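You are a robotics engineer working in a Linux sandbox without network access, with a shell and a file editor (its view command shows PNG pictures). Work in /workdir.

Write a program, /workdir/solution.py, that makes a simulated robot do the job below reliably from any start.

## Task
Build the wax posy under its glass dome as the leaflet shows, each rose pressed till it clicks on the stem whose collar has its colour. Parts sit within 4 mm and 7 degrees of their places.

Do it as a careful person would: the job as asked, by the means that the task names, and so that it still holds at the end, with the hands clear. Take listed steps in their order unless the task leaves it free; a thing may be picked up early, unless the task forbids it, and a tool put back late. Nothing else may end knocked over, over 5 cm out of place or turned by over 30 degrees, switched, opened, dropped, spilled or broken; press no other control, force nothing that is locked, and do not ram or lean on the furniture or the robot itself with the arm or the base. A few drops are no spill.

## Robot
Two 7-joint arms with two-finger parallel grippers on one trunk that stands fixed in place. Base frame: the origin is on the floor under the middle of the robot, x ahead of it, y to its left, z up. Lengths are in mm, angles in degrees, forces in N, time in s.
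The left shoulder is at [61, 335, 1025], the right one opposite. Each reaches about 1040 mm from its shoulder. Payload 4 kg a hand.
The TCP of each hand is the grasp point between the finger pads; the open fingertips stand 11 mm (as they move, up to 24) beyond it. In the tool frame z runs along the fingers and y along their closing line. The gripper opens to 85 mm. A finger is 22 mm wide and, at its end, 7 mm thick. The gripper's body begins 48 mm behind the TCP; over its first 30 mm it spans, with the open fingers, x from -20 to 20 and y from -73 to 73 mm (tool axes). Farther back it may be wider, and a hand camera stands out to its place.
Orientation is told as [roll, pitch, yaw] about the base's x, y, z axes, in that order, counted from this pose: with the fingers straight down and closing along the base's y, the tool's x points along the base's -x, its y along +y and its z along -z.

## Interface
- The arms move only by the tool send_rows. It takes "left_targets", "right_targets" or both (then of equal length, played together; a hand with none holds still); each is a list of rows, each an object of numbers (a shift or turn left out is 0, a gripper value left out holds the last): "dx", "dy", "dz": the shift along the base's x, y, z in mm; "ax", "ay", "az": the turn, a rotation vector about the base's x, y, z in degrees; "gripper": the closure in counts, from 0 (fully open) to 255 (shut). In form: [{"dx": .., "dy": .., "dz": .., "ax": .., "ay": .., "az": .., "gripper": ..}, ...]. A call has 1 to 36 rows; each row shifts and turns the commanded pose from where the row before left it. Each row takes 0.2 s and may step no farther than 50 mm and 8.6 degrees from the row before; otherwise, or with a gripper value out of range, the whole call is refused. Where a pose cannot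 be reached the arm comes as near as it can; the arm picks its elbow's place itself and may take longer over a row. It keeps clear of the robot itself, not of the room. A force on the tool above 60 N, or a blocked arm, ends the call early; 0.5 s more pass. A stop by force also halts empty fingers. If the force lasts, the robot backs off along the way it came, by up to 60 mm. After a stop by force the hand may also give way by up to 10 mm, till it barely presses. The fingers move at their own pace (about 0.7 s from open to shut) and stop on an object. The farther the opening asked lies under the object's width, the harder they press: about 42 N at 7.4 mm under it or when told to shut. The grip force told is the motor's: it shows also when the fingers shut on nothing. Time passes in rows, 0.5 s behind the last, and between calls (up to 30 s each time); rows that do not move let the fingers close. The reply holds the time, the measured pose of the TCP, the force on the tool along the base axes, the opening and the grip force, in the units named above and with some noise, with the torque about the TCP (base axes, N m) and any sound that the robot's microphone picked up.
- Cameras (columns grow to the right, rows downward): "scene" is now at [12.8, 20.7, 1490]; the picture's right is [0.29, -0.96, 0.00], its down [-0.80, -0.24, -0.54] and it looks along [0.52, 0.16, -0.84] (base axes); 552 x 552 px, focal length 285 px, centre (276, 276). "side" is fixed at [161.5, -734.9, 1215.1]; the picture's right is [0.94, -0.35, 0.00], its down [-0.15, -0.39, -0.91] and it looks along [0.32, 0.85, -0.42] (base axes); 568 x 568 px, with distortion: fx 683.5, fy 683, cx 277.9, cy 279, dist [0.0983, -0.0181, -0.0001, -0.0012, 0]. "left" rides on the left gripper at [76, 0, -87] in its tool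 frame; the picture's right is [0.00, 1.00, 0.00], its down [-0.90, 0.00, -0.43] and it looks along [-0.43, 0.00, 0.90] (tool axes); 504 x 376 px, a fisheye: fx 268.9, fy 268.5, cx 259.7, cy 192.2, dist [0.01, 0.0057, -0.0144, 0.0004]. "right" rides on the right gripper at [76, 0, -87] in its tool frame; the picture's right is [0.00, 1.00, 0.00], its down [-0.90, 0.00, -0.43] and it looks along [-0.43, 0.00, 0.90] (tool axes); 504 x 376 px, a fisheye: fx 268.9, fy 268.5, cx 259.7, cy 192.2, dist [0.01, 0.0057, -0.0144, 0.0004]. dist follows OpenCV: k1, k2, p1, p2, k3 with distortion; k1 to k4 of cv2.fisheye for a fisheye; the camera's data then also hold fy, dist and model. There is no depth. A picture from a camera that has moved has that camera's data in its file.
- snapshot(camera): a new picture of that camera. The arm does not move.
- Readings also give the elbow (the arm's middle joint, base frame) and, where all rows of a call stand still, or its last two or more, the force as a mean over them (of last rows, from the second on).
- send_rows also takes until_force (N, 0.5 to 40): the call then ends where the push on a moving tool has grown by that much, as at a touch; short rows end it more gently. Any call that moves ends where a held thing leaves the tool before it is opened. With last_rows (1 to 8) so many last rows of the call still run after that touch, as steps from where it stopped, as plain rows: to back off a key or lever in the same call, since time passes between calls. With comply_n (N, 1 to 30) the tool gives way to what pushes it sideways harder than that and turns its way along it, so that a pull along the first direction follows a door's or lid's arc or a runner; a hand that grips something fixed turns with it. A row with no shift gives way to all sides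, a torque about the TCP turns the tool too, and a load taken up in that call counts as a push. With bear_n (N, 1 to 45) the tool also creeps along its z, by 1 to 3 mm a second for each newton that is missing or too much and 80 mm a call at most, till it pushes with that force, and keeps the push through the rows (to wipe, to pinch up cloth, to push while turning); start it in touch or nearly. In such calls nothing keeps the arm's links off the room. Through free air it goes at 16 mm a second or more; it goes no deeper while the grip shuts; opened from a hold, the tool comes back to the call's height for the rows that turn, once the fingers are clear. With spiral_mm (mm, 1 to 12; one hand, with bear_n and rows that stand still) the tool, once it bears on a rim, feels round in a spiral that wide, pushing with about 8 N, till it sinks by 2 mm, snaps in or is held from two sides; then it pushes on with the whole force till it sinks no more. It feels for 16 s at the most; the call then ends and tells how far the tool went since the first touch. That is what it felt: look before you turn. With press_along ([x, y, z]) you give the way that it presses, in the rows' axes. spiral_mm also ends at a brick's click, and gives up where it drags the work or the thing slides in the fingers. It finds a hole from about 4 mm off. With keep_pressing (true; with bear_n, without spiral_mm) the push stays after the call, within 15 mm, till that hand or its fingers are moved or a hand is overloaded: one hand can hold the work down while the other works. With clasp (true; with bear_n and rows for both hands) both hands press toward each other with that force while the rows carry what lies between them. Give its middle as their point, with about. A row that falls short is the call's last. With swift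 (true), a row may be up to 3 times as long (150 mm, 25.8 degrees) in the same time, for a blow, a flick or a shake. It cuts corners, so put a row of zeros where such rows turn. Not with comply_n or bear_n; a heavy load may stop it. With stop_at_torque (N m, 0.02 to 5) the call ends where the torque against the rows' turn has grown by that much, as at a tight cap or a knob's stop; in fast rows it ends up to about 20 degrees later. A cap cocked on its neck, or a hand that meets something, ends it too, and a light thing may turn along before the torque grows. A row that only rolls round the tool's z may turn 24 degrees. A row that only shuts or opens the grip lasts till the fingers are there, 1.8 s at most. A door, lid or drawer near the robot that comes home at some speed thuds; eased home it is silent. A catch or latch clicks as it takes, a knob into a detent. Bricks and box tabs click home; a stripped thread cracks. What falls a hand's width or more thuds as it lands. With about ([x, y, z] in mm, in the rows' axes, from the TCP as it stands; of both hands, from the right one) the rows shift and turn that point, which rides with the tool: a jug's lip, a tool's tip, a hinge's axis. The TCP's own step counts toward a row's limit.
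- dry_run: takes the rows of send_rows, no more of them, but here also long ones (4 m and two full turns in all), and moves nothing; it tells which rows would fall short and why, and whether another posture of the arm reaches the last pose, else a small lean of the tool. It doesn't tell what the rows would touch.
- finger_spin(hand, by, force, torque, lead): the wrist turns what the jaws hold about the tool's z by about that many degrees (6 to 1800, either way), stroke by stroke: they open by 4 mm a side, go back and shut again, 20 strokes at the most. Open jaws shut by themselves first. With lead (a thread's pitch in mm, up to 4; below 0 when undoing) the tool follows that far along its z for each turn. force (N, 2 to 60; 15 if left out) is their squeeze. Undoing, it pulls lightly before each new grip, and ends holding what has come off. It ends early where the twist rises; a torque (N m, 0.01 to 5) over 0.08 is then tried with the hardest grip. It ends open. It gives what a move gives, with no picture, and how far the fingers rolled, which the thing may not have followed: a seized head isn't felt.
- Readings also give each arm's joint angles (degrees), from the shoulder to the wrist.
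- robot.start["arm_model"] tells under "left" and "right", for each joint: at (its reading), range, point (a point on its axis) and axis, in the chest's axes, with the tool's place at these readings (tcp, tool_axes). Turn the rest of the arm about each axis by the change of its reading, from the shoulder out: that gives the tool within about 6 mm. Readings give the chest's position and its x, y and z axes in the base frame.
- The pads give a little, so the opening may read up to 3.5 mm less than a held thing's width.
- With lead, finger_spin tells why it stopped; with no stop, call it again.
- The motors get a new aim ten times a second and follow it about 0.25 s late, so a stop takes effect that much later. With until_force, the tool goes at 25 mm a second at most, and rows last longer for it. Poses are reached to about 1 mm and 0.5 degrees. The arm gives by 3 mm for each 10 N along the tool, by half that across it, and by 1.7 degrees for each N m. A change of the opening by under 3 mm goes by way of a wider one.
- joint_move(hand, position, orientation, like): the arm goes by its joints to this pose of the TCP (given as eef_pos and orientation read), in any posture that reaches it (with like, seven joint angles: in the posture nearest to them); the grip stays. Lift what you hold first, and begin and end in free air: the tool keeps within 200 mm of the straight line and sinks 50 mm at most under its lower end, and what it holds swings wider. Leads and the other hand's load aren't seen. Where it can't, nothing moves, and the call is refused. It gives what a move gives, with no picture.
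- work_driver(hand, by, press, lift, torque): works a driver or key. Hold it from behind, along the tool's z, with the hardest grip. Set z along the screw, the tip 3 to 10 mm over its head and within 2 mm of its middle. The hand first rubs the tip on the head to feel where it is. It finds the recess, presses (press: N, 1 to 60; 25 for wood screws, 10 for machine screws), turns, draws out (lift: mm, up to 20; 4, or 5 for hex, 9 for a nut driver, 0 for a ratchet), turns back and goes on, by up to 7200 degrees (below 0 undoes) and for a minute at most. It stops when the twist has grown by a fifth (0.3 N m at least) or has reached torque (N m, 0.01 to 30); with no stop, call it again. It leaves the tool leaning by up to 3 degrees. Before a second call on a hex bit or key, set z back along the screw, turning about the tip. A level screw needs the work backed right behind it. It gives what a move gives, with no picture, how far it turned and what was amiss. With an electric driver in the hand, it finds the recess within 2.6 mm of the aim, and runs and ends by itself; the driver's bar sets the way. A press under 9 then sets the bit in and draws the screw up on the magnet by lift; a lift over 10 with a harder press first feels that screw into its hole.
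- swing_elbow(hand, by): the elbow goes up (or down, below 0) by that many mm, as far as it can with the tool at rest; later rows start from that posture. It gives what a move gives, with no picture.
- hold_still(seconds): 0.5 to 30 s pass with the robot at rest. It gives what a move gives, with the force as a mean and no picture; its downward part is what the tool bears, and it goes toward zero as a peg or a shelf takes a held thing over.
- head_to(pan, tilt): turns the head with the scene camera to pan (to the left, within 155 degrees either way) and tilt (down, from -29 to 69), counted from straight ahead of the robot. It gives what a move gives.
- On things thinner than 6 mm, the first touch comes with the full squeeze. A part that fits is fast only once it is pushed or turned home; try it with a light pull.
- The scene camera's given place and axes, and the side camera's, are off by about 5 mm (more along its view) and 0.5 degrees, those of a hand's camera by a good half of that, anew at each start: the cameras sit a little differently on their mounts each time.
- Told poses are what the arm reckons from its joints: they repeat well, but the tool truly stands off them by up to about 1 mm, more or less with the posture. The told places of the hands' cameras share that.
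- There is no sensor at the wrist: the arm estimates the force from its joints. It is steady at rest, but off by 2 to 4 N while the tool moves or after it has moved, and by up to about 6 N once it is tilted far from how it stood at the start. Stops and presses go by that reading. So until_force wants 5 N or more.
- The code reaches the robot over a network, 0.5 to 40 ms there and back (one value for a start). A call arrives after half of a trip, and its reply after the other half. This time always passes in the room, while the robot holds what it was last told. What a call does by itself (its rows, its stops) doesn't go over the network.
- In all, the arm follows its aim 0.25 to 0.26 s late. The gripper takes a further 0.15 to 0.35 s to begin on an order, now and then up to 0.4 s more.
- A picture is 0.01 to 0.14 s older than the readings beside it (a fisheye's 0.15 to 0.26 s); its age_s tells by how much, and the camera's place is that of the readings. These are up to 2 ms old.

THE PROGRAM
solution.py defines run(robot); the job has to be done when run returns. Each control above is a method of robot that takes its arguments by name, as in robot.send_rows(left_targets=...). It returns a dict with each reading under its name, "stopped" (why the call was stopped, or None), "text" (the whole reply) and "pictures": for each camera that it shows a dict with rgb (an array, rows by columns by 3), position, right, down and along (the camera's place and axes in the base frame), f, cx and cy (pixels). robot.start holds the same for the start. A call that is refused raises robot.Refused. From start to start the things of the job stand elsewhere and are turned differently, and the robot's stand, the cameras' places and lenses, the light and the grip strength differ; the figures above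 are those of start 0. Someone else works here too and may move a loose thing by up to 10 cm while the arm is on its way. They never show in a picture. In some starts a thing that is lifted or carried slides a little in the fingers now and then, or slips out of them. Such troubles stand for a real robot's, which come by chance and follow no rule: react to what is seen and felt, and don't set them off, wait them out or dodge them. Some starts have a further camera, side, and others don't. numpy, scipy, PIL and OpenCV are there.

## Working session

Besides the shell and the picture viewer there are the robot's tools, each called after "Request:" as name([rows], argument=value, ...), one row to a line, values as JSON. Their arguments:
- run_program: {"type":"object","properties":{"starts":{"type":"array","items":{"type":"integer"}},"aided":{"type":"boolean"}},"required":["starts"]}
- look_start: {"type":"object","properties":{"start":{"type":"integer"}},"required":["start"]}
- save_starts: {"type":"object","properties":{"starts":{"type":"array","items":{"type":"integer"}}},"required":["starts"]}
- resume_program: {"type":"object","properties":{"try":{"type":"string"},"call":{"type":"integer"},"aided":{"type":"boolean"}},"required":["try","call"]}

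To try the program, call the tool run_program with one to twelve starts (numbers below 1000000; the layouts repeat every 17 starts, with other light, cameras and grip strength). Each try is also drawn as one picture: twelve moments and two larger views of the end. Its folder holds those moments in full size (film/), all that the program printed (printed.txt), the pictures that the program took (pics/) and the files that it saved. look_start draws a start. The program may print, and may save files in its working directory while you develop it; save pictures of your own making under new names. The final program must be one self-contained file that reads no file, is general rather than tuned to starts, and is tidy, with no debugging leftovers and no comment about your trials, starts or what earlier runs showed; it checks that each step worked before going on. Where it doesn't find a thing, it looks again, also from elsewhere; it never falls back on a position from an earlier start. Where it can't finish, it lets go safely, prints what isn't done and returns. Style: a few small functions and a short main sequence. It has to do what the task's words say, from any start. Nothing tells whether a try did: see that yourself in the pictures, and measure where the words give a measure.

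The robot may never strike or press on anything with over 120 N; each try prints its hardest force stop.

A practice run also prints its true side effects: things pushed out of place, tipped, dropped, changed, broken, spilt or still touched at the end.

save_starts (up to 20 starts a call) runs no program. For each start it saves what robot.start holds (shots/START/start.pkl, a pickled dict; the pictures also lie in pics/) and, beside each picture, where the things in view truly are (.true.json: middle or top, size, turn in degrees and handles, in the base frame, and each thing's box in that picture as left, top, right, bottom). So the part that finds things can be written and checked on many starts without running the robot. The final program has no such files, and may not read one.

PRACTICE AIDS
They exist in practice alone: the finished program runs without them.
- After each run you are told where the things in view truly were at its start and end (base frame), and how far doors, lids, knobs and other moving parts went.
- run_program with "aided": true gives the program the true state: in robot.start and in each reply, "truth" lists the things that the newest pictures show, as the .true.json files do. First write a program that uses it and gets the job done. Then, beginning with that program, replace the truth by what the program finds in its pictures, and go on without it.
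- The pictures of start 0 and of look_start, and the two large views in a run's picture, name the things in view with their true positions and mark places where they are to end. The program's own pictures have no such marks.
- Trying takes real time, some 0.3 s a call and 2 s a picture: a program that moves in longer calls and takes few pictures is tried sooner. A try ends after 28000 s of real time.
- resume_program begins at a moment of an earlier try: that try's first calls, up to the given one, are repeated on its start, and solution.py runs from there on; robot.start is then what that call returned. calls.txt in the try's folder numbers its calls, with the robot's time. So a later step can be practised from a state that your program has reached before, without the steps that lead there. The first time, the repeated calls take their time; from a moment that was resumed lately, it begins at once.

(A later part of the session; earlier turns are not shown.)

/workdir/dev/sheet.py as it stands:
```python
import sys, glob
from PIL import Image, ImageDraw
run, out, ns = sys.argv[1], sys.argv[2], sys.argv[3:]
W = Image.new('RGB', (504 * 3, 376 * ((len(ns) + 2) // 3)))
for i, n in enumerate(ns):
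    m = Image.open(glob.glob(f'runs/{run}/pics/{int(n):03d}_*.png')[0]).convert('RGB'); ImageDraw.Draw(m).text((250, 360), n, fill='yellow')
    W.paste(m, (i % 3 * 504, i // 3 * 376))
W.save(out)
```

View /workdir/runs/038_start185066/film.png

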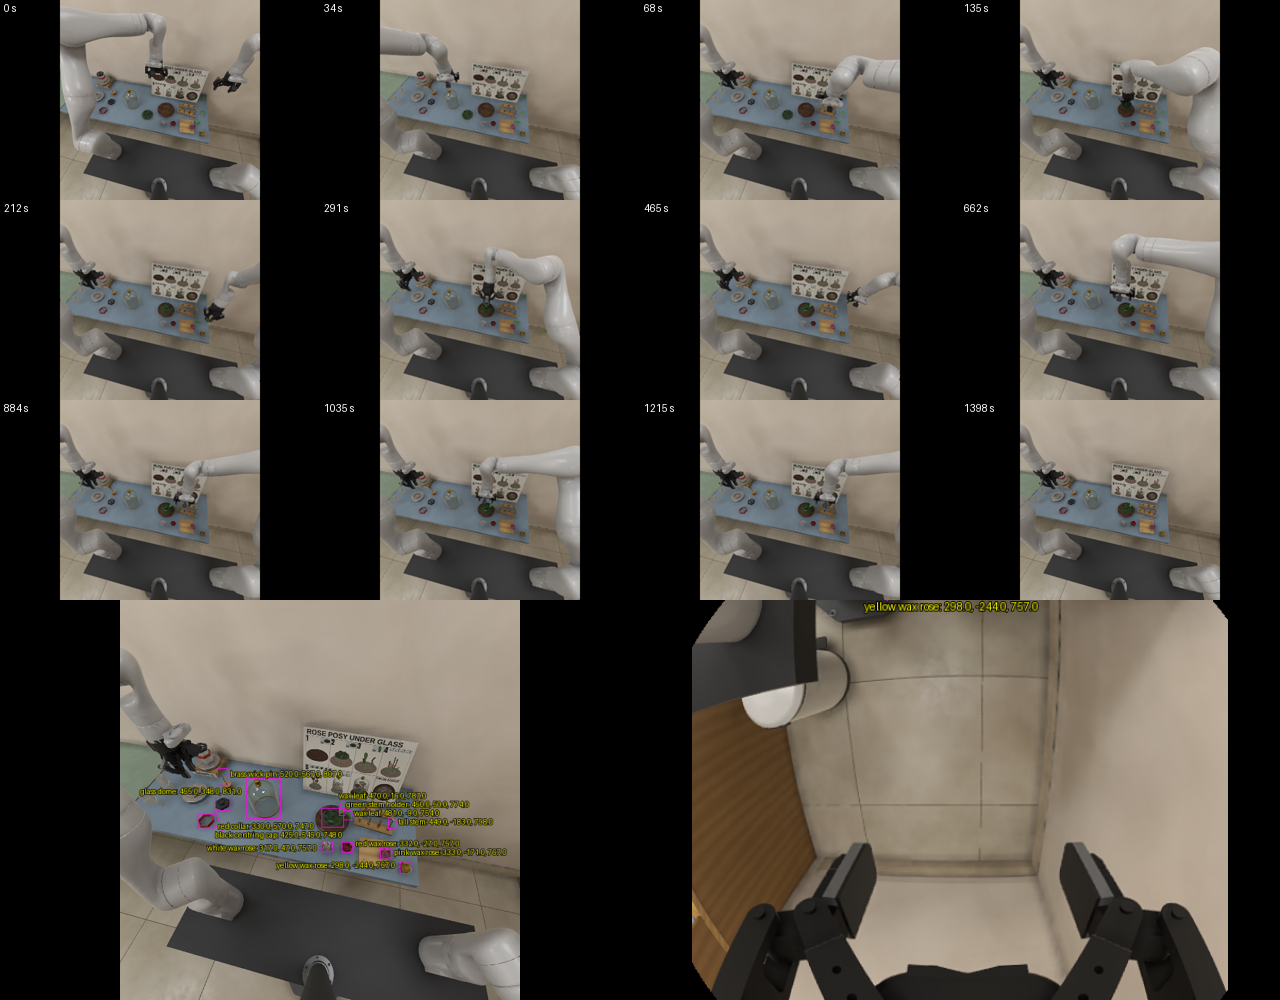

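```bash
cd /workdir; cat src/50_plan.py
```

```text
# ---------------------------------------------------------------- planning

# Sideways and upward, for the fingers, their links and the rest of the arm: first the ample ones, then the least.
MARGINS = ((2, 0.8), (4, 3), (10, 8), (0, 0.3), (2, 1), (4, 4))
NOTHING, FOREARM = np.zeros((0, 3)), lathe((45, -35), (0, -55), count=8)
CAMERA = (76, 0, -87)
STEEPEST = 60    # how far a hand may lean close over the table
Plan = namedtuple('Plan', 'cost arm part hand opening direct')


def shell(low, high, step):
    """Points on the faces of a box."""
    points = box(*(np.linspace(a, b, round((b - a) / step) + 2) for a, b in zip(low, high)))
    return points[((points == low) | (points == high)).any(1)]


def strip(width, *corners):
    """Points on a bent strip that runs through corners given as (y, z)."""
    line = np.vstack([np.linspace(a, b, 6) for a, b in zip(corners, corners[1:])])
    return np.array([(x, y, z) for x in np.linspace(-width / 2, width / 2, 5) for y, z in line])


@cache
def hand_points(opening):
    """Points on the hand and the wrist, in the tool's frame, and for each the margin that it needs."""
    y, z = opening / 2, fingertip(opening)
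    pads = [PAD_FACE + [0, y + depth, z] for depth in (0, 3.3, 6.6)]
    finger = np.vstack([*pads, shell(*finger_boxes(opening)[1], 5)])
    links = np.vstack([strip(28, (y + 14, z - 35), (y + 31, z - 46), (61 + 0.3 * y, -60 - 0.56 * y), (38, -92)),
                       strip(39, (y + 13, z - 39), (y + 2, z - 39), (0, -46)), strip(39, (y + 13, z - 39), (38, -75))])
    rest = np.vstack([lathe(*((38 if z > -150 else 50, z) for z in range(-78, -380, -14)), count=18),
                      shell((-56, -38, -122), (-30, 38, -79), 14), shell((37, -46, -160), (72, 46, -135), 14),
                      shell((38, -13, -113), (96, 13, -80), 14)])
    return (np.vstack([finger, mirrored(finger, 1), links, mirrored(links, 1), rest]),
            np.repeat([0, 1, 2], [2 * len(finger), 2 * len(links), len(rest)]))


def detours(arm, start, goal):
    """Level ways from over the start to over the goal: straight on, or bent round whatever may stand between."""
    for z in [max(start[2, 3], goal[2, 3])] + [goal[2, 3] + 50] * int(start[2, 3] > goal[2, 3] + 100):
        first, last = (moved(T, (z - T[2, 3]) * UP) for T in (start, goal))
        middle = arm.path(start, [last], 1e9, 1e9, least=2)[0]
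        middle = moved(middle, [100, 0, z - middle[2, 3]])
        leave, come = (moved(T, [-100, -60 * T[1, 2], 0]) for T in (first, last))
        for via in ([], [come], [leave], [middle], [leave, come]):
            yield [first, *via, last]


class Room:
    """The height of everything but the part that is being handled."""

    def __init__(self, world, without=None):
        self.world, self.spots = world, {}
        self.relief = world.table.relief.copy() if world.table else np.zeros(GRID.shape[:2], np.float32)
        for part in world.parts:
            if part is not without and part.pose is not None:
                emboss(self.relief, part.bulk, part.pose)
        self.grown = np.array([cv2.dilate(self.relief, disc(aside)) + up for aside, up in MARGINS])
        self.ground = world.table and Ground(world.table.height, self.grown[0])

    def gap(self, arm, T, *openings, tight=False, load=None):
        """How far the arm could sink from this pose. With a load, given as points, all margins are wide."""
        points, levels = map(np.concatenate, zip(*(hand_points(round(opening)) for opening in openings)))
        wrist = arm.shoulder + arm.span(T)
        forearm = np.linspace(wrist, (wrist + arm.top_elbow(T)) / 2 - 40 * UP, 6)[:, None] + FOREARM
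        points = np.vstack([apply(T, points if load is None else np.vstack([points, load])), *forearm])
        levels = np.r_[levels, [2] * (len(points) - len(levels))] + 3 * tight if load is None else 2
        return (points[:, 2] - self.grown[(levels, *cells(points))]).min()

    def catches(self, T, opening):
        """Whether fingers that shut at this pose would catch something else."""
        depths = fingertip(opening) - np.array([8, 20, 32])
        between = apply(T, box((-9, 0, 9), np.linspace(-opening / 2, opening / 2, 15), depths))
        return (between[:, 2] < self.relief[cells(between)]).any()

    def hides(self, point, hand):
        """Whether something stands between a point and the camera of a hand at this pose."""
        sight = np.linspace(point, apply(hand, CAMERA), 60)
        sight = sight[apart(sight, point) > 12]
        return (sight[:, 2] < self.grown[(1, *cells(sight))]).any()

    def spacious(self, arm, T):
        """The nearest pose within easy reach at which the open hand has room."""
        options = [moved(T, [ahead, 0, 0]) for ahead in range(-120, 100, 20)]
        options = [moved(option, max(0, 5 - self.gap(arm, option, 85, load=NOTHING)) * UP) for option in options]
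        return min(options, key=lambda option: np.linalg.norm(option - T) + 2000 * max(0, arm.strain(option) - 0.95))

    def route(self, arm, start, goal, opening, load=NOTHING):
        """Waypoints up, across and down to the goal, as low as is safe, and the highest strain on the way."""
        def gap(T):
            if min(np.linalg.norm((T - end)[:2, 3]) for end in (start, goal)) > 15:
                return self.gap(arm, T, opening, load=load)
            room = self.gap(arm, T, opening, tight=True)
            return room if room > -300 else 0    # no rise helps a hand that stands beside the wall

        ways = []
        for way in detours(arm, start, goal):
            across = [T for T in arm.path(start, way, 12, 3) if abs(T[2, 3] - way[0][2, 3]) < 0.01]
            rise = np.clip(4 - min(map(gap, across)), 0, 300)
            strain = max(arm.strain(moved(T, rise * UP)) for T in across[::-3]) + (rise == 300)
            strain -= max(0, arm.strain(start) - 1)
            score = -rise - 30 * (len(way) - 2) - 2000 * max(0, strain - 1)
            ways.append((score, [moved(T, rise * UP) for T in way] + [goal], strain))
            if score > -90:
                break
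        return best_first(ways)[0][1:]


def direct_grasps(part, T):
    """Cost, pose and opening of hands that hold the part, lying at T, in a way that suits its seat."""
    upright = T[2, 2] > 0.9
    for side in range(0, 360, 15) if upright and len(part.spins) > 1 else (90, -90):
        for rank, lean in enumerate(part.leans):
            R = T[:3, :3] @ hand_turn(side, -lean)
            for extra, pad in [(0, (0, 0, -part.bite)), (1, (-4.6, 0, -6))][:1 if upright else 2]:
                if R[2, 2] < -0.47 and (upright or R[2, 2] > -0.9):
                    hand = pose(R, apply(T, part.grip) - R @ (pad + fingertip(part.width) * UP))
                    for room in (13, 8):
                        yield min(rank, 3) + rank / 4 + extra + 3 * (room < 10), hand, part.width + room


def rough_grasps(part, T):
    """The same for hands that pinch it anywhere, just well enough to lay it down in a better way."""
    corners = apply(T, part.corners)
    ups = np.array([T[:3, :3] @ lying[2, :3] for tilt, lying in part.lyings if tilt >= 0])
    for yaw, pitch, roll in product(range(0, 360, 15), (0, 15, -15, 30, -30, 45, -45, 60), (0, 12, -12)):
        R = hand_turn(yaw, pitch) @ rot(x=roll)
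        skew = np.degrees(np.arcsin(abs(R[:, 1] @ T[:3, 2])))
        cost = skew / 5 + abs(pitch) / 20 + abs(roll) / 5 + max(0, angle(ups, -R[:, 2]).min() - STEEPEST) / 6
        for rank, along in enumerate(part.pinches):
            centre = apply(T, part.grip + along * UP)
            local = (corners - centre) @ R
            local = local[(abs(local[:, 0]) < 11) & (local[:, 2] < 12)]
            if len(local) and np.ptp(local[:, 1]) < 60:
                low, high = local[:, 1].min(), local[:, 1].max()
                left, right = (local[abs(local[:, 1] - side) < 1.5].mean(0) for side in (low, high))
                hand = pose(R, centre - R @ [-4.6 * np.sign(pitch), -(low + high) / 2, fingertip(high - low) - 6])
                hand[2, 3] += min(left @ R[2], right @ R[2])
                for room in (12, 7):
                    yield cost + rank + 3 * (room < 10), hand, high - low + room


def seatings(room, arm, part, hold, start, tight=True):
    """Numbers of the seats that the arm can serve with the part held so, and the hand there; the best first."""
    options, openings = [], (part.width, part.width + 9)
    for number, seat in enumerate(part.seats()):
        hand = seat @ inverse(hold)
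        strain = max(arm.strain(hand), arm.strain(moved(hand, part.hovers[0] * UP)))
        if strain < 1 and room.gap(arm, hand, *openings, tight=tight) > 0:
            turn = abs(arm.course(hand)[3] - arm.course(start)[3])
            outside = hand[:2, 0] @ (seat[:2, 3] - part.support.pose[:2, 3]) / SOCKET_CIRCLE
            gap = np.clip(room.gap(arm, hand, *openings), -6, 6)
            hidden = part.clicks and room.hides(seat[:3, 3] - 7 * UP, moved(hand, part.hovers[1] * UP))
            cost = 4 * strain ** 4 + turn / 120 + outside - gap / 2 + 5 * (gap < 0) + 4 * hidden
            options.append((-cost, number, hand))
    return best_first(options)


def clearance(mask):
    """For each cell of the grid, how far it lies within the mask."""
    return CELL * cv2.distanceTransform(np.uint8(mask), cv2.DIST_L2, 5)


def free_spots(room, part, near):
    """Spots on the bare table with room for the part and a hand, each with all headings; the best first."""
    table = room.world.table
    free = clearance(table.bare & (room.relief <= table.height + 1) & (distances(table.middle) < KIT_RADIUS - 20))
    airy = clearance(table.top & (room.relief < table.height + 50))
    size = np.ptp(part.corners[:, 0]) / 2 + 30
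    merit = np.minimum(free, size + 20) / 10 + np.minimum(airy, 120) / 40 - distances(near) / 150
    merit -= sum(3 * (distances(spot) < 60) for spot in part.laid_at)
    spots = [(merit[cells(spot)], spot) for spot in GRID[::15, ::15][free[::15, ::15] > size]]
    return product([spot for _, spot in best_first(spots)[:80]], range(0, 360, 30))


def handy_spots(room, part, tilt, near):
    """Those spots and headings at which the part, lying at this tilt, is easy to take again."""
    lying = part.resting(tilt, 0, UP, 0)
    grasps, lowest, count = (rough_grasps, 0, 1) if tilt < 0 else (direct_grasps, -3, 24)
    grasps = ((hand, opening) for _, hand, opening in sorted(grasps(part, lying), key=itemgetter(0))
              if apply(hand, hand_points(round(opening))[0])[:, 2].min() > lowest)
    onward = [(arm, inverse(lying) @ hand, opening) for hand, opening in islice(grasps, count)
              for arm in room.world.arms if tilt < 0 or seatings(room, arm, part, inverse(hand) @ lying, arm.pose)]
    for spot, turn in free_spots(room, part, near):
        T = part.resting(tilt, turn, spot, room.world.table.height + 4)
        if any(arm.strain(T @ grasp) < 0.88 and room.gap(arm, T @ grasp, opening + 14) > 0
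               for arm, grasp, opening in onward):
            yield spot, turn


def lay_downs(room, arm, part, hold, opening, near, anywhere=True):
    """Hands that lay the part on such a spot. One that lay on its back is stood on end, so that it topples over."""
    options = [(angle(lying[2, :3] @ hold[:3, :3].T, -UP), tilt, lying) for tilt, lying in part.lyings]
    upright = [(lean, tilt, lying) for lean, tilt, lying in options if tilt >= 0 and lean < STEEPEST + 70]
    lean, tilt, lying = min(upright or options, key=itemgetter(0))
    back = -(lying @ inverse(hold))[:3, 2]
    held = rot(*rotvec(swing(back, UP)) * (1 - STEEPEST / max(STEEPEST, lean))) @ lying[:3, :3]
    if tilt not in room.spots:
        room.spots[tilt] = list(islice(handy_spots(room, part, tilt, near), 150))
    others = free_spots(room, part, room.world.table.middle) if anywhere or lean > 90 else []
    for spot, turn in chain(room.spots[tilt], others):
        hand = part.placed(rot(z=turn) @ held, spot, room.world.table.height + 1) @ inverse(hold)
        gap = room.gap(arm, hand, opening, opening + 14, tight=True) if arm.strain(hand) < 0.92 else -99
        if gap > -12:
            yield moved(hand, max(0, -gap) * UP)


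def fitting(room, part, grasps):
    """Those of the grasps for which there is room, raised a little where the fingers need it."""
    for (cost, hand, opening), arm in product(grasps, room.world.arms):
        strain = arm.strain(hand)
        rise = max(0, -room.gap(arm, hand, opening, opening - 10, tight=True)) if strain < 1 else 99
        if rise < 5.5 and not room.catches(moved(hand, rise * UP), opening):
            hand = moved(hand, rise * UP)
            crowded = np.clip(-room.gap(arm, hand, opening), 0, 6)
            turn = abs(arm.course(hand)[3] - arm.course(arm.pose)[3])
            repeats = sum(np.linalg.norm((hand - other) * [20, 20, 20, 1]) < 10 for other in part.grasps_tried)
            cost += 4 * strain ** 4 + turn / 200 + 1.5 * (arm is not room.world.busy) + (rise ** 2 + crowded) / 2
            yield cost + 4 * repeats, arm, hand, opening


def plans(world, part, direct, limit):
    """Ways to take the part for less than a limit of cost, roughly the best first, each with a way to put it down."""
    room = Room(world, part)
    grasps = (direct_grasps if direct else rough_grasps)(part, part.pose)
    options = sorted((option for option in fitting(room, part, grasps) if option[0] < limit), key=itemgetter(0))[:80]
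    for tight, (cost, arm, hand, opening) in product((False, True), options):
        hold = inverse(hand) @ part.pose
        if direct:
            goals = [goal for *_, goal in seatings(room, arm, part, hold, hand, tight)]
        else:
            goals = lay_downs(room, arm, part, hold, opening - 7, hand[:3, 3], tight)
        for goal in islice(goals, 2):
            there, strain = room.route(arm, arm.pose, moved(hand, 70 * UP), opening)
            onward, more = room.route(arm, hand, moved(goal, 45 * UP), opening - 7, apply(hold, part.corners))
            if max(strain, more) < 1.1:
                yield Plan(cost, arm, part, hand, opening, direct), there + [hand] + onward + [goal]
```

```bash
cd /workdir; python3 dev/sheet.py 038_start185066 pics/s.png 417 436 455 461 467 474 480 486 371; cat src/60_job.py
```

```text
# ---------------------------------------------------------------- looking round

# Where a hand stands, from a spot, to look at it closely.
ASLANT, OVERHEAD = ((-30, 65, 105), (-90, 0, 105), (-30, -65, 105)), ((50, -70, 115), (90, 0, 115), (50, 70, 115))


class World:
    """The arms, the map of the table and the parts, grouped into the leaflet's steps."""

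    def __init__(self, robot):
        self.arms = [Arm(robot, 'left'), Arm(robot, 'right')]
        self.busy = self.table = self.lost_at = None
        self.confused = True
        self.base, leaves = Base(), []
        self.holder = holder = Holder(self.base)
        self.dome = Dome(self.base)
        leaves += [Leaf(holder, leaves) for _ in SLOTS]
        stems = [Stem(holder, colour) for colour in STEMS]
        self.steps = [[holder], leaves, stems, *([rose] for rose in map(Rose, stems, STEMS)), [self.dome]]
        self.parts = [self.base] + sum(self.steps, [])


def travel(world, arm, goal):
    load = apply(arm.hold, arm.part.corners) if arm.part else NOTHING
    way, _ = Room(world, arm.part).route(arm, arm.pose, goal, arm.opening, load)
    arm.go(*way, step=25 if arm.part else 40)
    arm.raise_elbow()


def use(world, arm):
    """Clears the air over the table for this arm, or of both arms."""
    if world.busy:
        world.busy.unwind()
    if world.busy not in (None, arm):
        travel(world, world.busy, world.busy.parking)
    world.busy = arm


def picture(world, arm):
    """A picture in which the green of the seated holder and leaves is not taken for a loose part's."""
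    view = arm.look()
    for part in world.parts:
        if part.done and isinstance(part, (Holder, Leaf)):
            view.discount(apply(part.pose, part.corners), part is world.holder)
    return view


def look_from(world, arm, spot, pitch=0, opening=85):
    """A picture from over the table, with the camera as nearly on the robot's side as the wrist allows."""
    use(world, arm)
    yaw = heading(arm.span(pose(hand_turn(0, pitch), spot))) + 25 * arm.sign
    travel(world, arm, Room(world).spacious(arm, pose(hand_turn(yaw if yaw * arm.sign > 0 else 0, pitch), spot)))
    arm.grip(opening)
    return picture(world, arm)


def find_base(world):
    for arm in (*world.arms, None):
        use(world, arm)
    for y in (50, 250, -100):
        views = [look_from(world, world.arms[0], [350, y, 1050], -10)]
        grounds = (Ground(height, GRID[..., 2] + height) for height in range(640, 860, 20))
        found = best_first(match for ground in grounds
                           for match in recognise(world.base, views, ground, lambda at: at[:, 0] < 800, Base.rests))
        if found and found[0].score > world.base.least:
            world.base.pose, world.base.done = found[0].pose, True
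            return
    raise Mishap('the base is nowhere to be seen')


def follow_base(world, views):
    """Measures the base by its rim; if it has been moved, so has all that stands on it."""
    before = world.base.pose
    shown, seen = from_above(views, 'walnut', before[2, 3] + 12)
    rim = cv2.filter2D(np.float32(shown / (seen + 0.5)), -1, np.float32(disc(70) - np.pad(disc(54), 8)))
    T = pose(p=GRID[np.unravel_index((rim * (distances(before[:3, 3]) < 150)).argmax(), rim.shape)] + before[2, 3] * UP)
    for reach in (16, 8):
        T = fit(BASE_SHAPE, T, views, [9, 9, 9 * (not world.holder.done), 0, 0, 0], reach=reach)[0]
    if not world.holder.done or np.linalg.norm(T - before) > 4:
        for part in world.parts:
            if part.done:
                part.pose = moved(part.pose, (T - before)[:3, 3])


def sweep(world, back):
    """Pictures of the whole kit from both hands, with the fingers opened differently in each."""
    views = []
    for arm, offsets in zip(world.arms, ((325, 275, 155, 105), (25, -25, -125, -175, -275, -325))):
        for i, (offset, opening) in enumerate(zip(offsets, (85, 60, 40, 25, 10, 85))):
            steep = i % 4 in (0, 3)
            spot = world.base.pose[:3, 3] + [-back - 20 * steep, offset, 260]
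            views.append(look_from(world, arm, spot, 0 if steep else -20, opening))
    return views


def all_rests(world, part):
    """Every way in which the part may lie, also in or on its seat."""
    seats = part.places()[:1] if part.support.done else []
    return part.rests + part.odd_rests + [(0, seat[2, 3] + up - world.table.height) for seat in seats for up in (0, 8)]


def find(world, part, views, rests, centre=UP, reach=np.inf):
    """Notes where the views show the part near a centre, if that beats its best match; tells whether that is sure."""
    def vacant(spots):
        free = world.table.holds(spots)
        for other in world.parts:
            if other is not part and other.pose is not None and other.wax == part.wax and other.width >= part.width:
                free &= np.linalg.norm(spots - apply(other.pose, other.mark), axis=-1) > 20
        return free

    def allowed(spots):
        return vacant(spots) & (apart(spots, centre) < reach)

    for match in recognise(part, views, Room(world, part).ground, allowed, rests):
        mark = apply(match.pose, part.mark)
        merit = match.score - 0.05 * sum(apart(mark, spot) < 20 for spot in part.missed_at)
        if match.score > part.least and merit > part.merit and vacant(mark):
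            part.score, part.merit, part.pose = match.score, merit, match.pose
            part.doubtful = not match.usual or merit < part.sure
    return part.merit >= part.sure


def inspect(world, part):
    """Looks for the part from close by: where it was last seen, where a hand lost something, and on the holder."""
    marks = [] if part.pose is None else [apply(part.pose, part.mark)]
    for mark in (world.lost_at, world.base.pose[:3, 3] + 40 * UP):
        if mark is not None and all(apart(mark, other) > 50 for other in marks):
            marks.append(mark)
    for number, (offsets, mark) in enumerate(product((ASLANT, OVERHEAD), marks)):
        arm = min(world.arms, key=lambda arm: abs(arm.shoulder[1] - mark[1]) - 200 * (arm is world.busy))
        views = [look_from(world, arm, np.maximum(mark + offset, [290, -999, 0])) for offset in offsets]
        if number == 0:
            part.forget()
        if any(find(world, part, views, all_rests(world, part), mark, reach) for reach in (25, 150)):
            break
    part.doubtful = False
    part.done = part.pose is not None and part.support.done and part.is_seated() and part.clicked == part.clicks


def survey(world):
    """Finds every loose part, the widest first; looks again from other places while one is missing."""
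    if not world.base.done:
        find_base(world)
    views = []
    for back in (50, 130, 10):
        loose = sorted((part for part in world.parts if not part.done), key=lambda part: -part.width)
        views += sweep(world, back)
        if world.table is None:
            for arm in world.arms:
                calibrate(arm, [view for view in views if view.arm is arm])
        follow_base(world, views)
        world.table = Table(views, world.base.pose)
        for part in loose:
            part.forget()
        for part in loose:
            find(world, part, views, part.rests) or find(world, part, views, all_rests(world, part))
        world.table.add_strangers(world.parts)
        for part in loose:
            if part.pose is None and world.lost_at is not None:
                inspect(world, part)
        if all(part.pose is not None for part in loose):
            return


# ---------------------------------------------------------------- taking a part

def choose(world, parts):
    """The best way to take the first of these parts or its like, else another, else the dome if it is in the way."""
    first = [part for part in parts if part.name == parts[0].name]
    hops = max(len(part.laid_at) for part in first)
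    tries = [(first, True, 10 + 4 * hops), (first, False, 12), (parts, True, 99), (parts, False, 99)]
    if world.dome.pose is not None and apart(world.dome.pose[:3, 3], parts[0].pose[:3, 3]) < 150:
        tries.append(([world.dome], False, 99))
    for group, direct, limit in tries:
        ways = merge(*(plans(world, part, direct, limit) for part in group), key=lambda way: way[0].cost)
        for plan, waypoints in islice(ways, 25):
            use(world, plan.arm)
            if plan.arm.reaches(waypoints):
                return plan
    raise Mishap(f'there is no way to take the {parts[0].name}')


def still_there(world, part, view):
    """Measures the part once more, unless the hand hides it; tells whether it lies as it was thought to."""
    if view.sees(apply(part.pose, part.corners)).mean() < 0.5:
        return True
    score, T, _ = settle(part, part.pose, [view], Room(world, part).ground)
    if score > 0.55 * part.score:
        part.pose = T
    return part.pose is T


def take(world, plan):
    """Looks at the part twice on the way down and grips it; tells whether it is held. A rose that clicks is left."""
    arm, part = plan.arm, plan.part
    local, arm.errand, part.doubtful = inverse(part.pose) @ plan.hand, part, True
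    arm.grip(min(arm.opening, plan.opening))
    travel(world, arm, moved(plan.hand, 70 * UP))
    arm.grip(plan.opening)
    for height in (35, 0):
        if not still_there(world, part, picture(world, arm)):
            return False
        if shift_between(part.pose @ local, plan.hand) > 5:
            part.doubtful = False
            return False
        if arm.touch(moved(part.pose @ local, height * UP)) > 4:
            arm.rise(70)
            return False
    hold = inverse(arm.pose) @ part.pose
    arm.grip(0)
    gripped = abs(arm.opening - part.width) < 3.5 or not plan.direct and arm.opening > 3
    if gripped and not part.clicked:
        arm.part, arm.hold, arm.held_at, part.pose = part, hold, arm.opening, None
    else:
        let_go(arm, plan.opening, 70)
    return arm.part is part


def let_go(arm, opening, rise):
    arm.part = None
    arm.grip(opening)
    arm.rise(rise)


# ---------------------------------------------------------------- putting it in its seat

def measure_hold(arm, view):
    """Corrects how the part sits between the fingers, where it may have slid or turned."""
    part = arm.part
    pivot = pose(p=apply(arm.hold, part.grip))
    step = 260 / np.linalg.norm(part.corners - part.grip, axis=1).max()
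    fits = []
    for n in range(-4, 5):
        guess = pivot @ pose(rot(y=n * step)) @ inverse(pivot) @ arm.hold
        T, share = fit(part.held_shape, guess, [view], part.slack, pivot, in_hand=True)
        fits.append((share - 0.015 * abs(n), T))
    share, T = best_first(fits)[0]
    if share > 0.45:
        arm.hold = T


def has_slid(arm, view):
    """Whether the part has been pushed up between the fingers instead of going in."""
    part = arm.part
    grip = apply(arm.hold, part.grip)
    T, share = fit(part.seated_shape, arm.hold, [view], part.slack, pose(p=grip), in_hand=True)
    return share > 0.3 and np.linalg.norm(apply(T, part.grip) - grip) > 2


def aim(arm, number):
    """Measures the hold from high up, against the table, and the seat from close by; returns the seat."""
    part = arm.part
    for height in part.hovers:
        for _ in range(3):
            arm.go(moved(part.seats()[number] @ inverse(arm.hold), height * UP), step=20)
            view, before = arm.look(), arm.hold
            if not part.support.refresh([view]):
                raise Mishap(f'the {part.support.name} is not where it was')
            if height == part.hovers[0]:
                measure_hold(arm, view)
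            if angle(before[:3, 2], arm.hold[:3, 2]) < 3:
                break
    return part.seats()[number]


def feel_down(arm, hand, past=-0.5, lag=1.7):
    """Lowers the hand in small steps until it is held up or the part clicks; returns how far over its goal it stays."""
    level = arm.pose[2, 3]
    while hand[2, 3] - past < arm.pose[2, 3] < level + lag and not arm.part.clicked:
        arm.send([{'dz': -2.5}])
        level -= 2.5
    reached = arm.pose[2, 3]
    arm.send([{'dz': 0.8 * max(0, reached - level)}])
    return reached - hand[2, 3]


def click(arm, hand):
    """Presses a rose on. One that sits on its stem without a click is let settle and pressed again."""
    for again in (True, True, False):
        if not -1.5 < feel_down(arm, hand, 2.5, 6) < 3.5 or arm.part.clicked or not again:
            return arm.part.clicked
        arm.grip(arm.part.width + 9)
        arm.go(moved(hand, 2 * UP))
        arm.grip(0)


def insert(arm, hand):
    """Tells whether the part went home."""
    part = arm.part
    arm.go(moved(hand, (part.depth + 9) * UP), moved(hand, (part.depth + 3) * UP), step=20)
    if part.clicks:
        return click(arm, hand)
    return feel_down(arm, hand) < part.depth - 4.5 and not (isinstance(part, Stem) and has_slid(arm, arm.look()))


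def true_up(world, arm, part):
    """Rights the holder or a rose, without lifting it, if it has turned or tipped within the play of its seat."""
    for _ in range(3):
        if np.linalg.norm(apply(part.righted(part.pose) - part.pose, part.corners), axis=1).max() < 2.5:
            return
        grasps = fitting(Room(world, part), part, direct_grasps(part, part.pose))
        grasps = [(cost, inverse(part.pose) @ hand, opening) for cost, taker, hand, opening in grasps if taker is arm]
        if not grasps:
            return
        _, local, opening = min(grasps, key=itemgetter(0))
        arm.grip(opening)
        travel(world, arm, moved(part.pose @ local, 35 * UP))
        if part.refresh([arm.look()]) and arm.touch(part.pose @ local) < 2:
            arm.grip(0)
            if abs(arm.opening - part.width) < 3.5:
                arm.go(part.righted(arm.pose))
                part.pose = part.righted(part.pose)
        let_go(arm, opening, 40)
        part.refresh([arm.look()])


def put(world, arm):
    """Carries the held part to its seat, sets it in and checks that it stands there."""
    use(world, arm)
    part, room = arm.part, Room(world)
    for _, number, hand in seatings(room, arm, part, arm.hold, arm.pose)[:6]:
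        way, _ = room.route(arm, arm.pose, moved(hand, part.hovers[0] * UP), arm.opening, apply(arm.hold, part.corners))
        if arm.reaches(way + [hand]):
            break
    else:
        raise Mishap(f'the {part.name} cannot be brought to its seat')
    travel(world, arm, way[-1])
    for ahead, aside, twist in part.probes:
        hand = aim(arm, number) @ pose(rot(z=twist)) @ inverse(arm.hold)
        if insert(arm, moved(hand, rot(z=heading(hand[:3, 0])) @ [ahead, aside, 0])):
            break
        arm.rise(part.depth + 10)
    else:
        raise Mishap(f'the {part.name} does not go in')
    part.pose = part.seats()[number]
    let_go(arm, part.width + 9, 40)
    views = [arm.look()]
    part.done = part.refresh(views) and presence(part, part.pose, views) > 0.3 and part.is_seated()
    if not part.done:
        raise Mishap(f'the {part.name} is not in its seat')
    true_up(world, arm, part if part.clicks else world.holder)


def lay_down(world, arm):
    """Lays the held part on a free spot of the table or, if the arm reaches none, on whatever is below."""
    use(world, arm)
    part, room = arm.part, Room(world)
    for hand in islice(lay_downs(room, arm, part, arm.hold, arm.opening, arm.pose[:3, 3]), 30):
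        way, strain = room.route(arm, arm.pose, moved(hand, 25 * UP), arm.opening, apply(arm.hold, part.corners))
        if strain < 1.1 and arm.reaches(way + [hand]):
            part.laid_at.append(apply(hand @ arm.hold, part.mark))
            travel(world, arm, way[-1])
            feel_down(arm, hand)
            break
    else:
        arm.touch(moved(arm.pose, (world.table.height - arm.pose[2, 3]) * UP))
    part.pose = arm.pose @ arm.hold
    let_go(arm, arm.opening + 12, 70)


# ---------------------------------------------------------------- the job

def free_hand(world):
    """Lays down what the busy hand holds, or else notes where it lost its part, and lifts the hand."""
    arm = world.busy
    if arm and arm.holds() and not arm.part.clicked:
        lay_down(world, arm)
    elif arm:
        world.lost_at = np.r_[arm.pose[:2, 3], world.table.height + 30] if arm.part else world.lost_at
        let_go(arm, arm.opening + 5, 40)


def install_one(world, parts):
    """Takes one of these parts and puts it in its seat or, if it cannot be held for that, on a better spot."""
    for part in parts:
        if part.pose is not None and (part.doubtful or part.is_seated()):
            inspect(world, part)
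        if part.done:
            return
    found = [part for part in parts if part.pose is not None]
    if not found:
        raise Mishap(f'the {parts[0].name} is not found')
    on_holder = [part for part in found if apart(apply(part.pose, part.mark), world.base.pose[:3, 3]) < 50]
    plan = choose(world, on_holder or found)
    part = plan.part
    part.grasps_tried.append(plan.hand)
    if take(world, plan):
        return (put if plan.direct else lay_down)(world, plan.arm)
    part.missed_at.append(apply(part.pose, part.mark))
    if len(part.missed_at) % 3 == 0:
        raise Mishap(f'the {part.name} was missed three times')


def install(world, parts):
    """Brings these parts to their seats, looking round again after each mishap; tells whether all are there."""
    mishaps = []
    for _ in range(12 * len(parts)):
        try:
            if world.confused:
                free_hand(world)
                survey(world)
            world.confused = False
            loose = [part for part in parts if not part.done]
            if loose:
                install_one(world, loose)
        except Mishap as mishap:
            mishaps.append(str(mishap))
            if mishaps.count(str(mishap)) > 5:
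                print(f'Giving up, as {mishap}.')
                break
            print(f'Looking round again, as {mishap}.')
            world.confused = True
        if all(part.done for part in parts):
            return True
    return False


def withdraw(world):
    for _ in range(3):
        try:
            free_hand(world)
            return use(world, None)
        except Mishap as mishap:
            print(f'The hands are not clear yet, as {mishap}.')


def run(robot):
    world = World(robot)
    for parts in world.steps:
        if not install(world, parts):
            break
    withdraw(world)
    missing = [part.name for part in world.parts[1:] if not part.done]
    print('Not done: ' + ', '.join(missing) if missing else 'The posy stands under its dome.')
```

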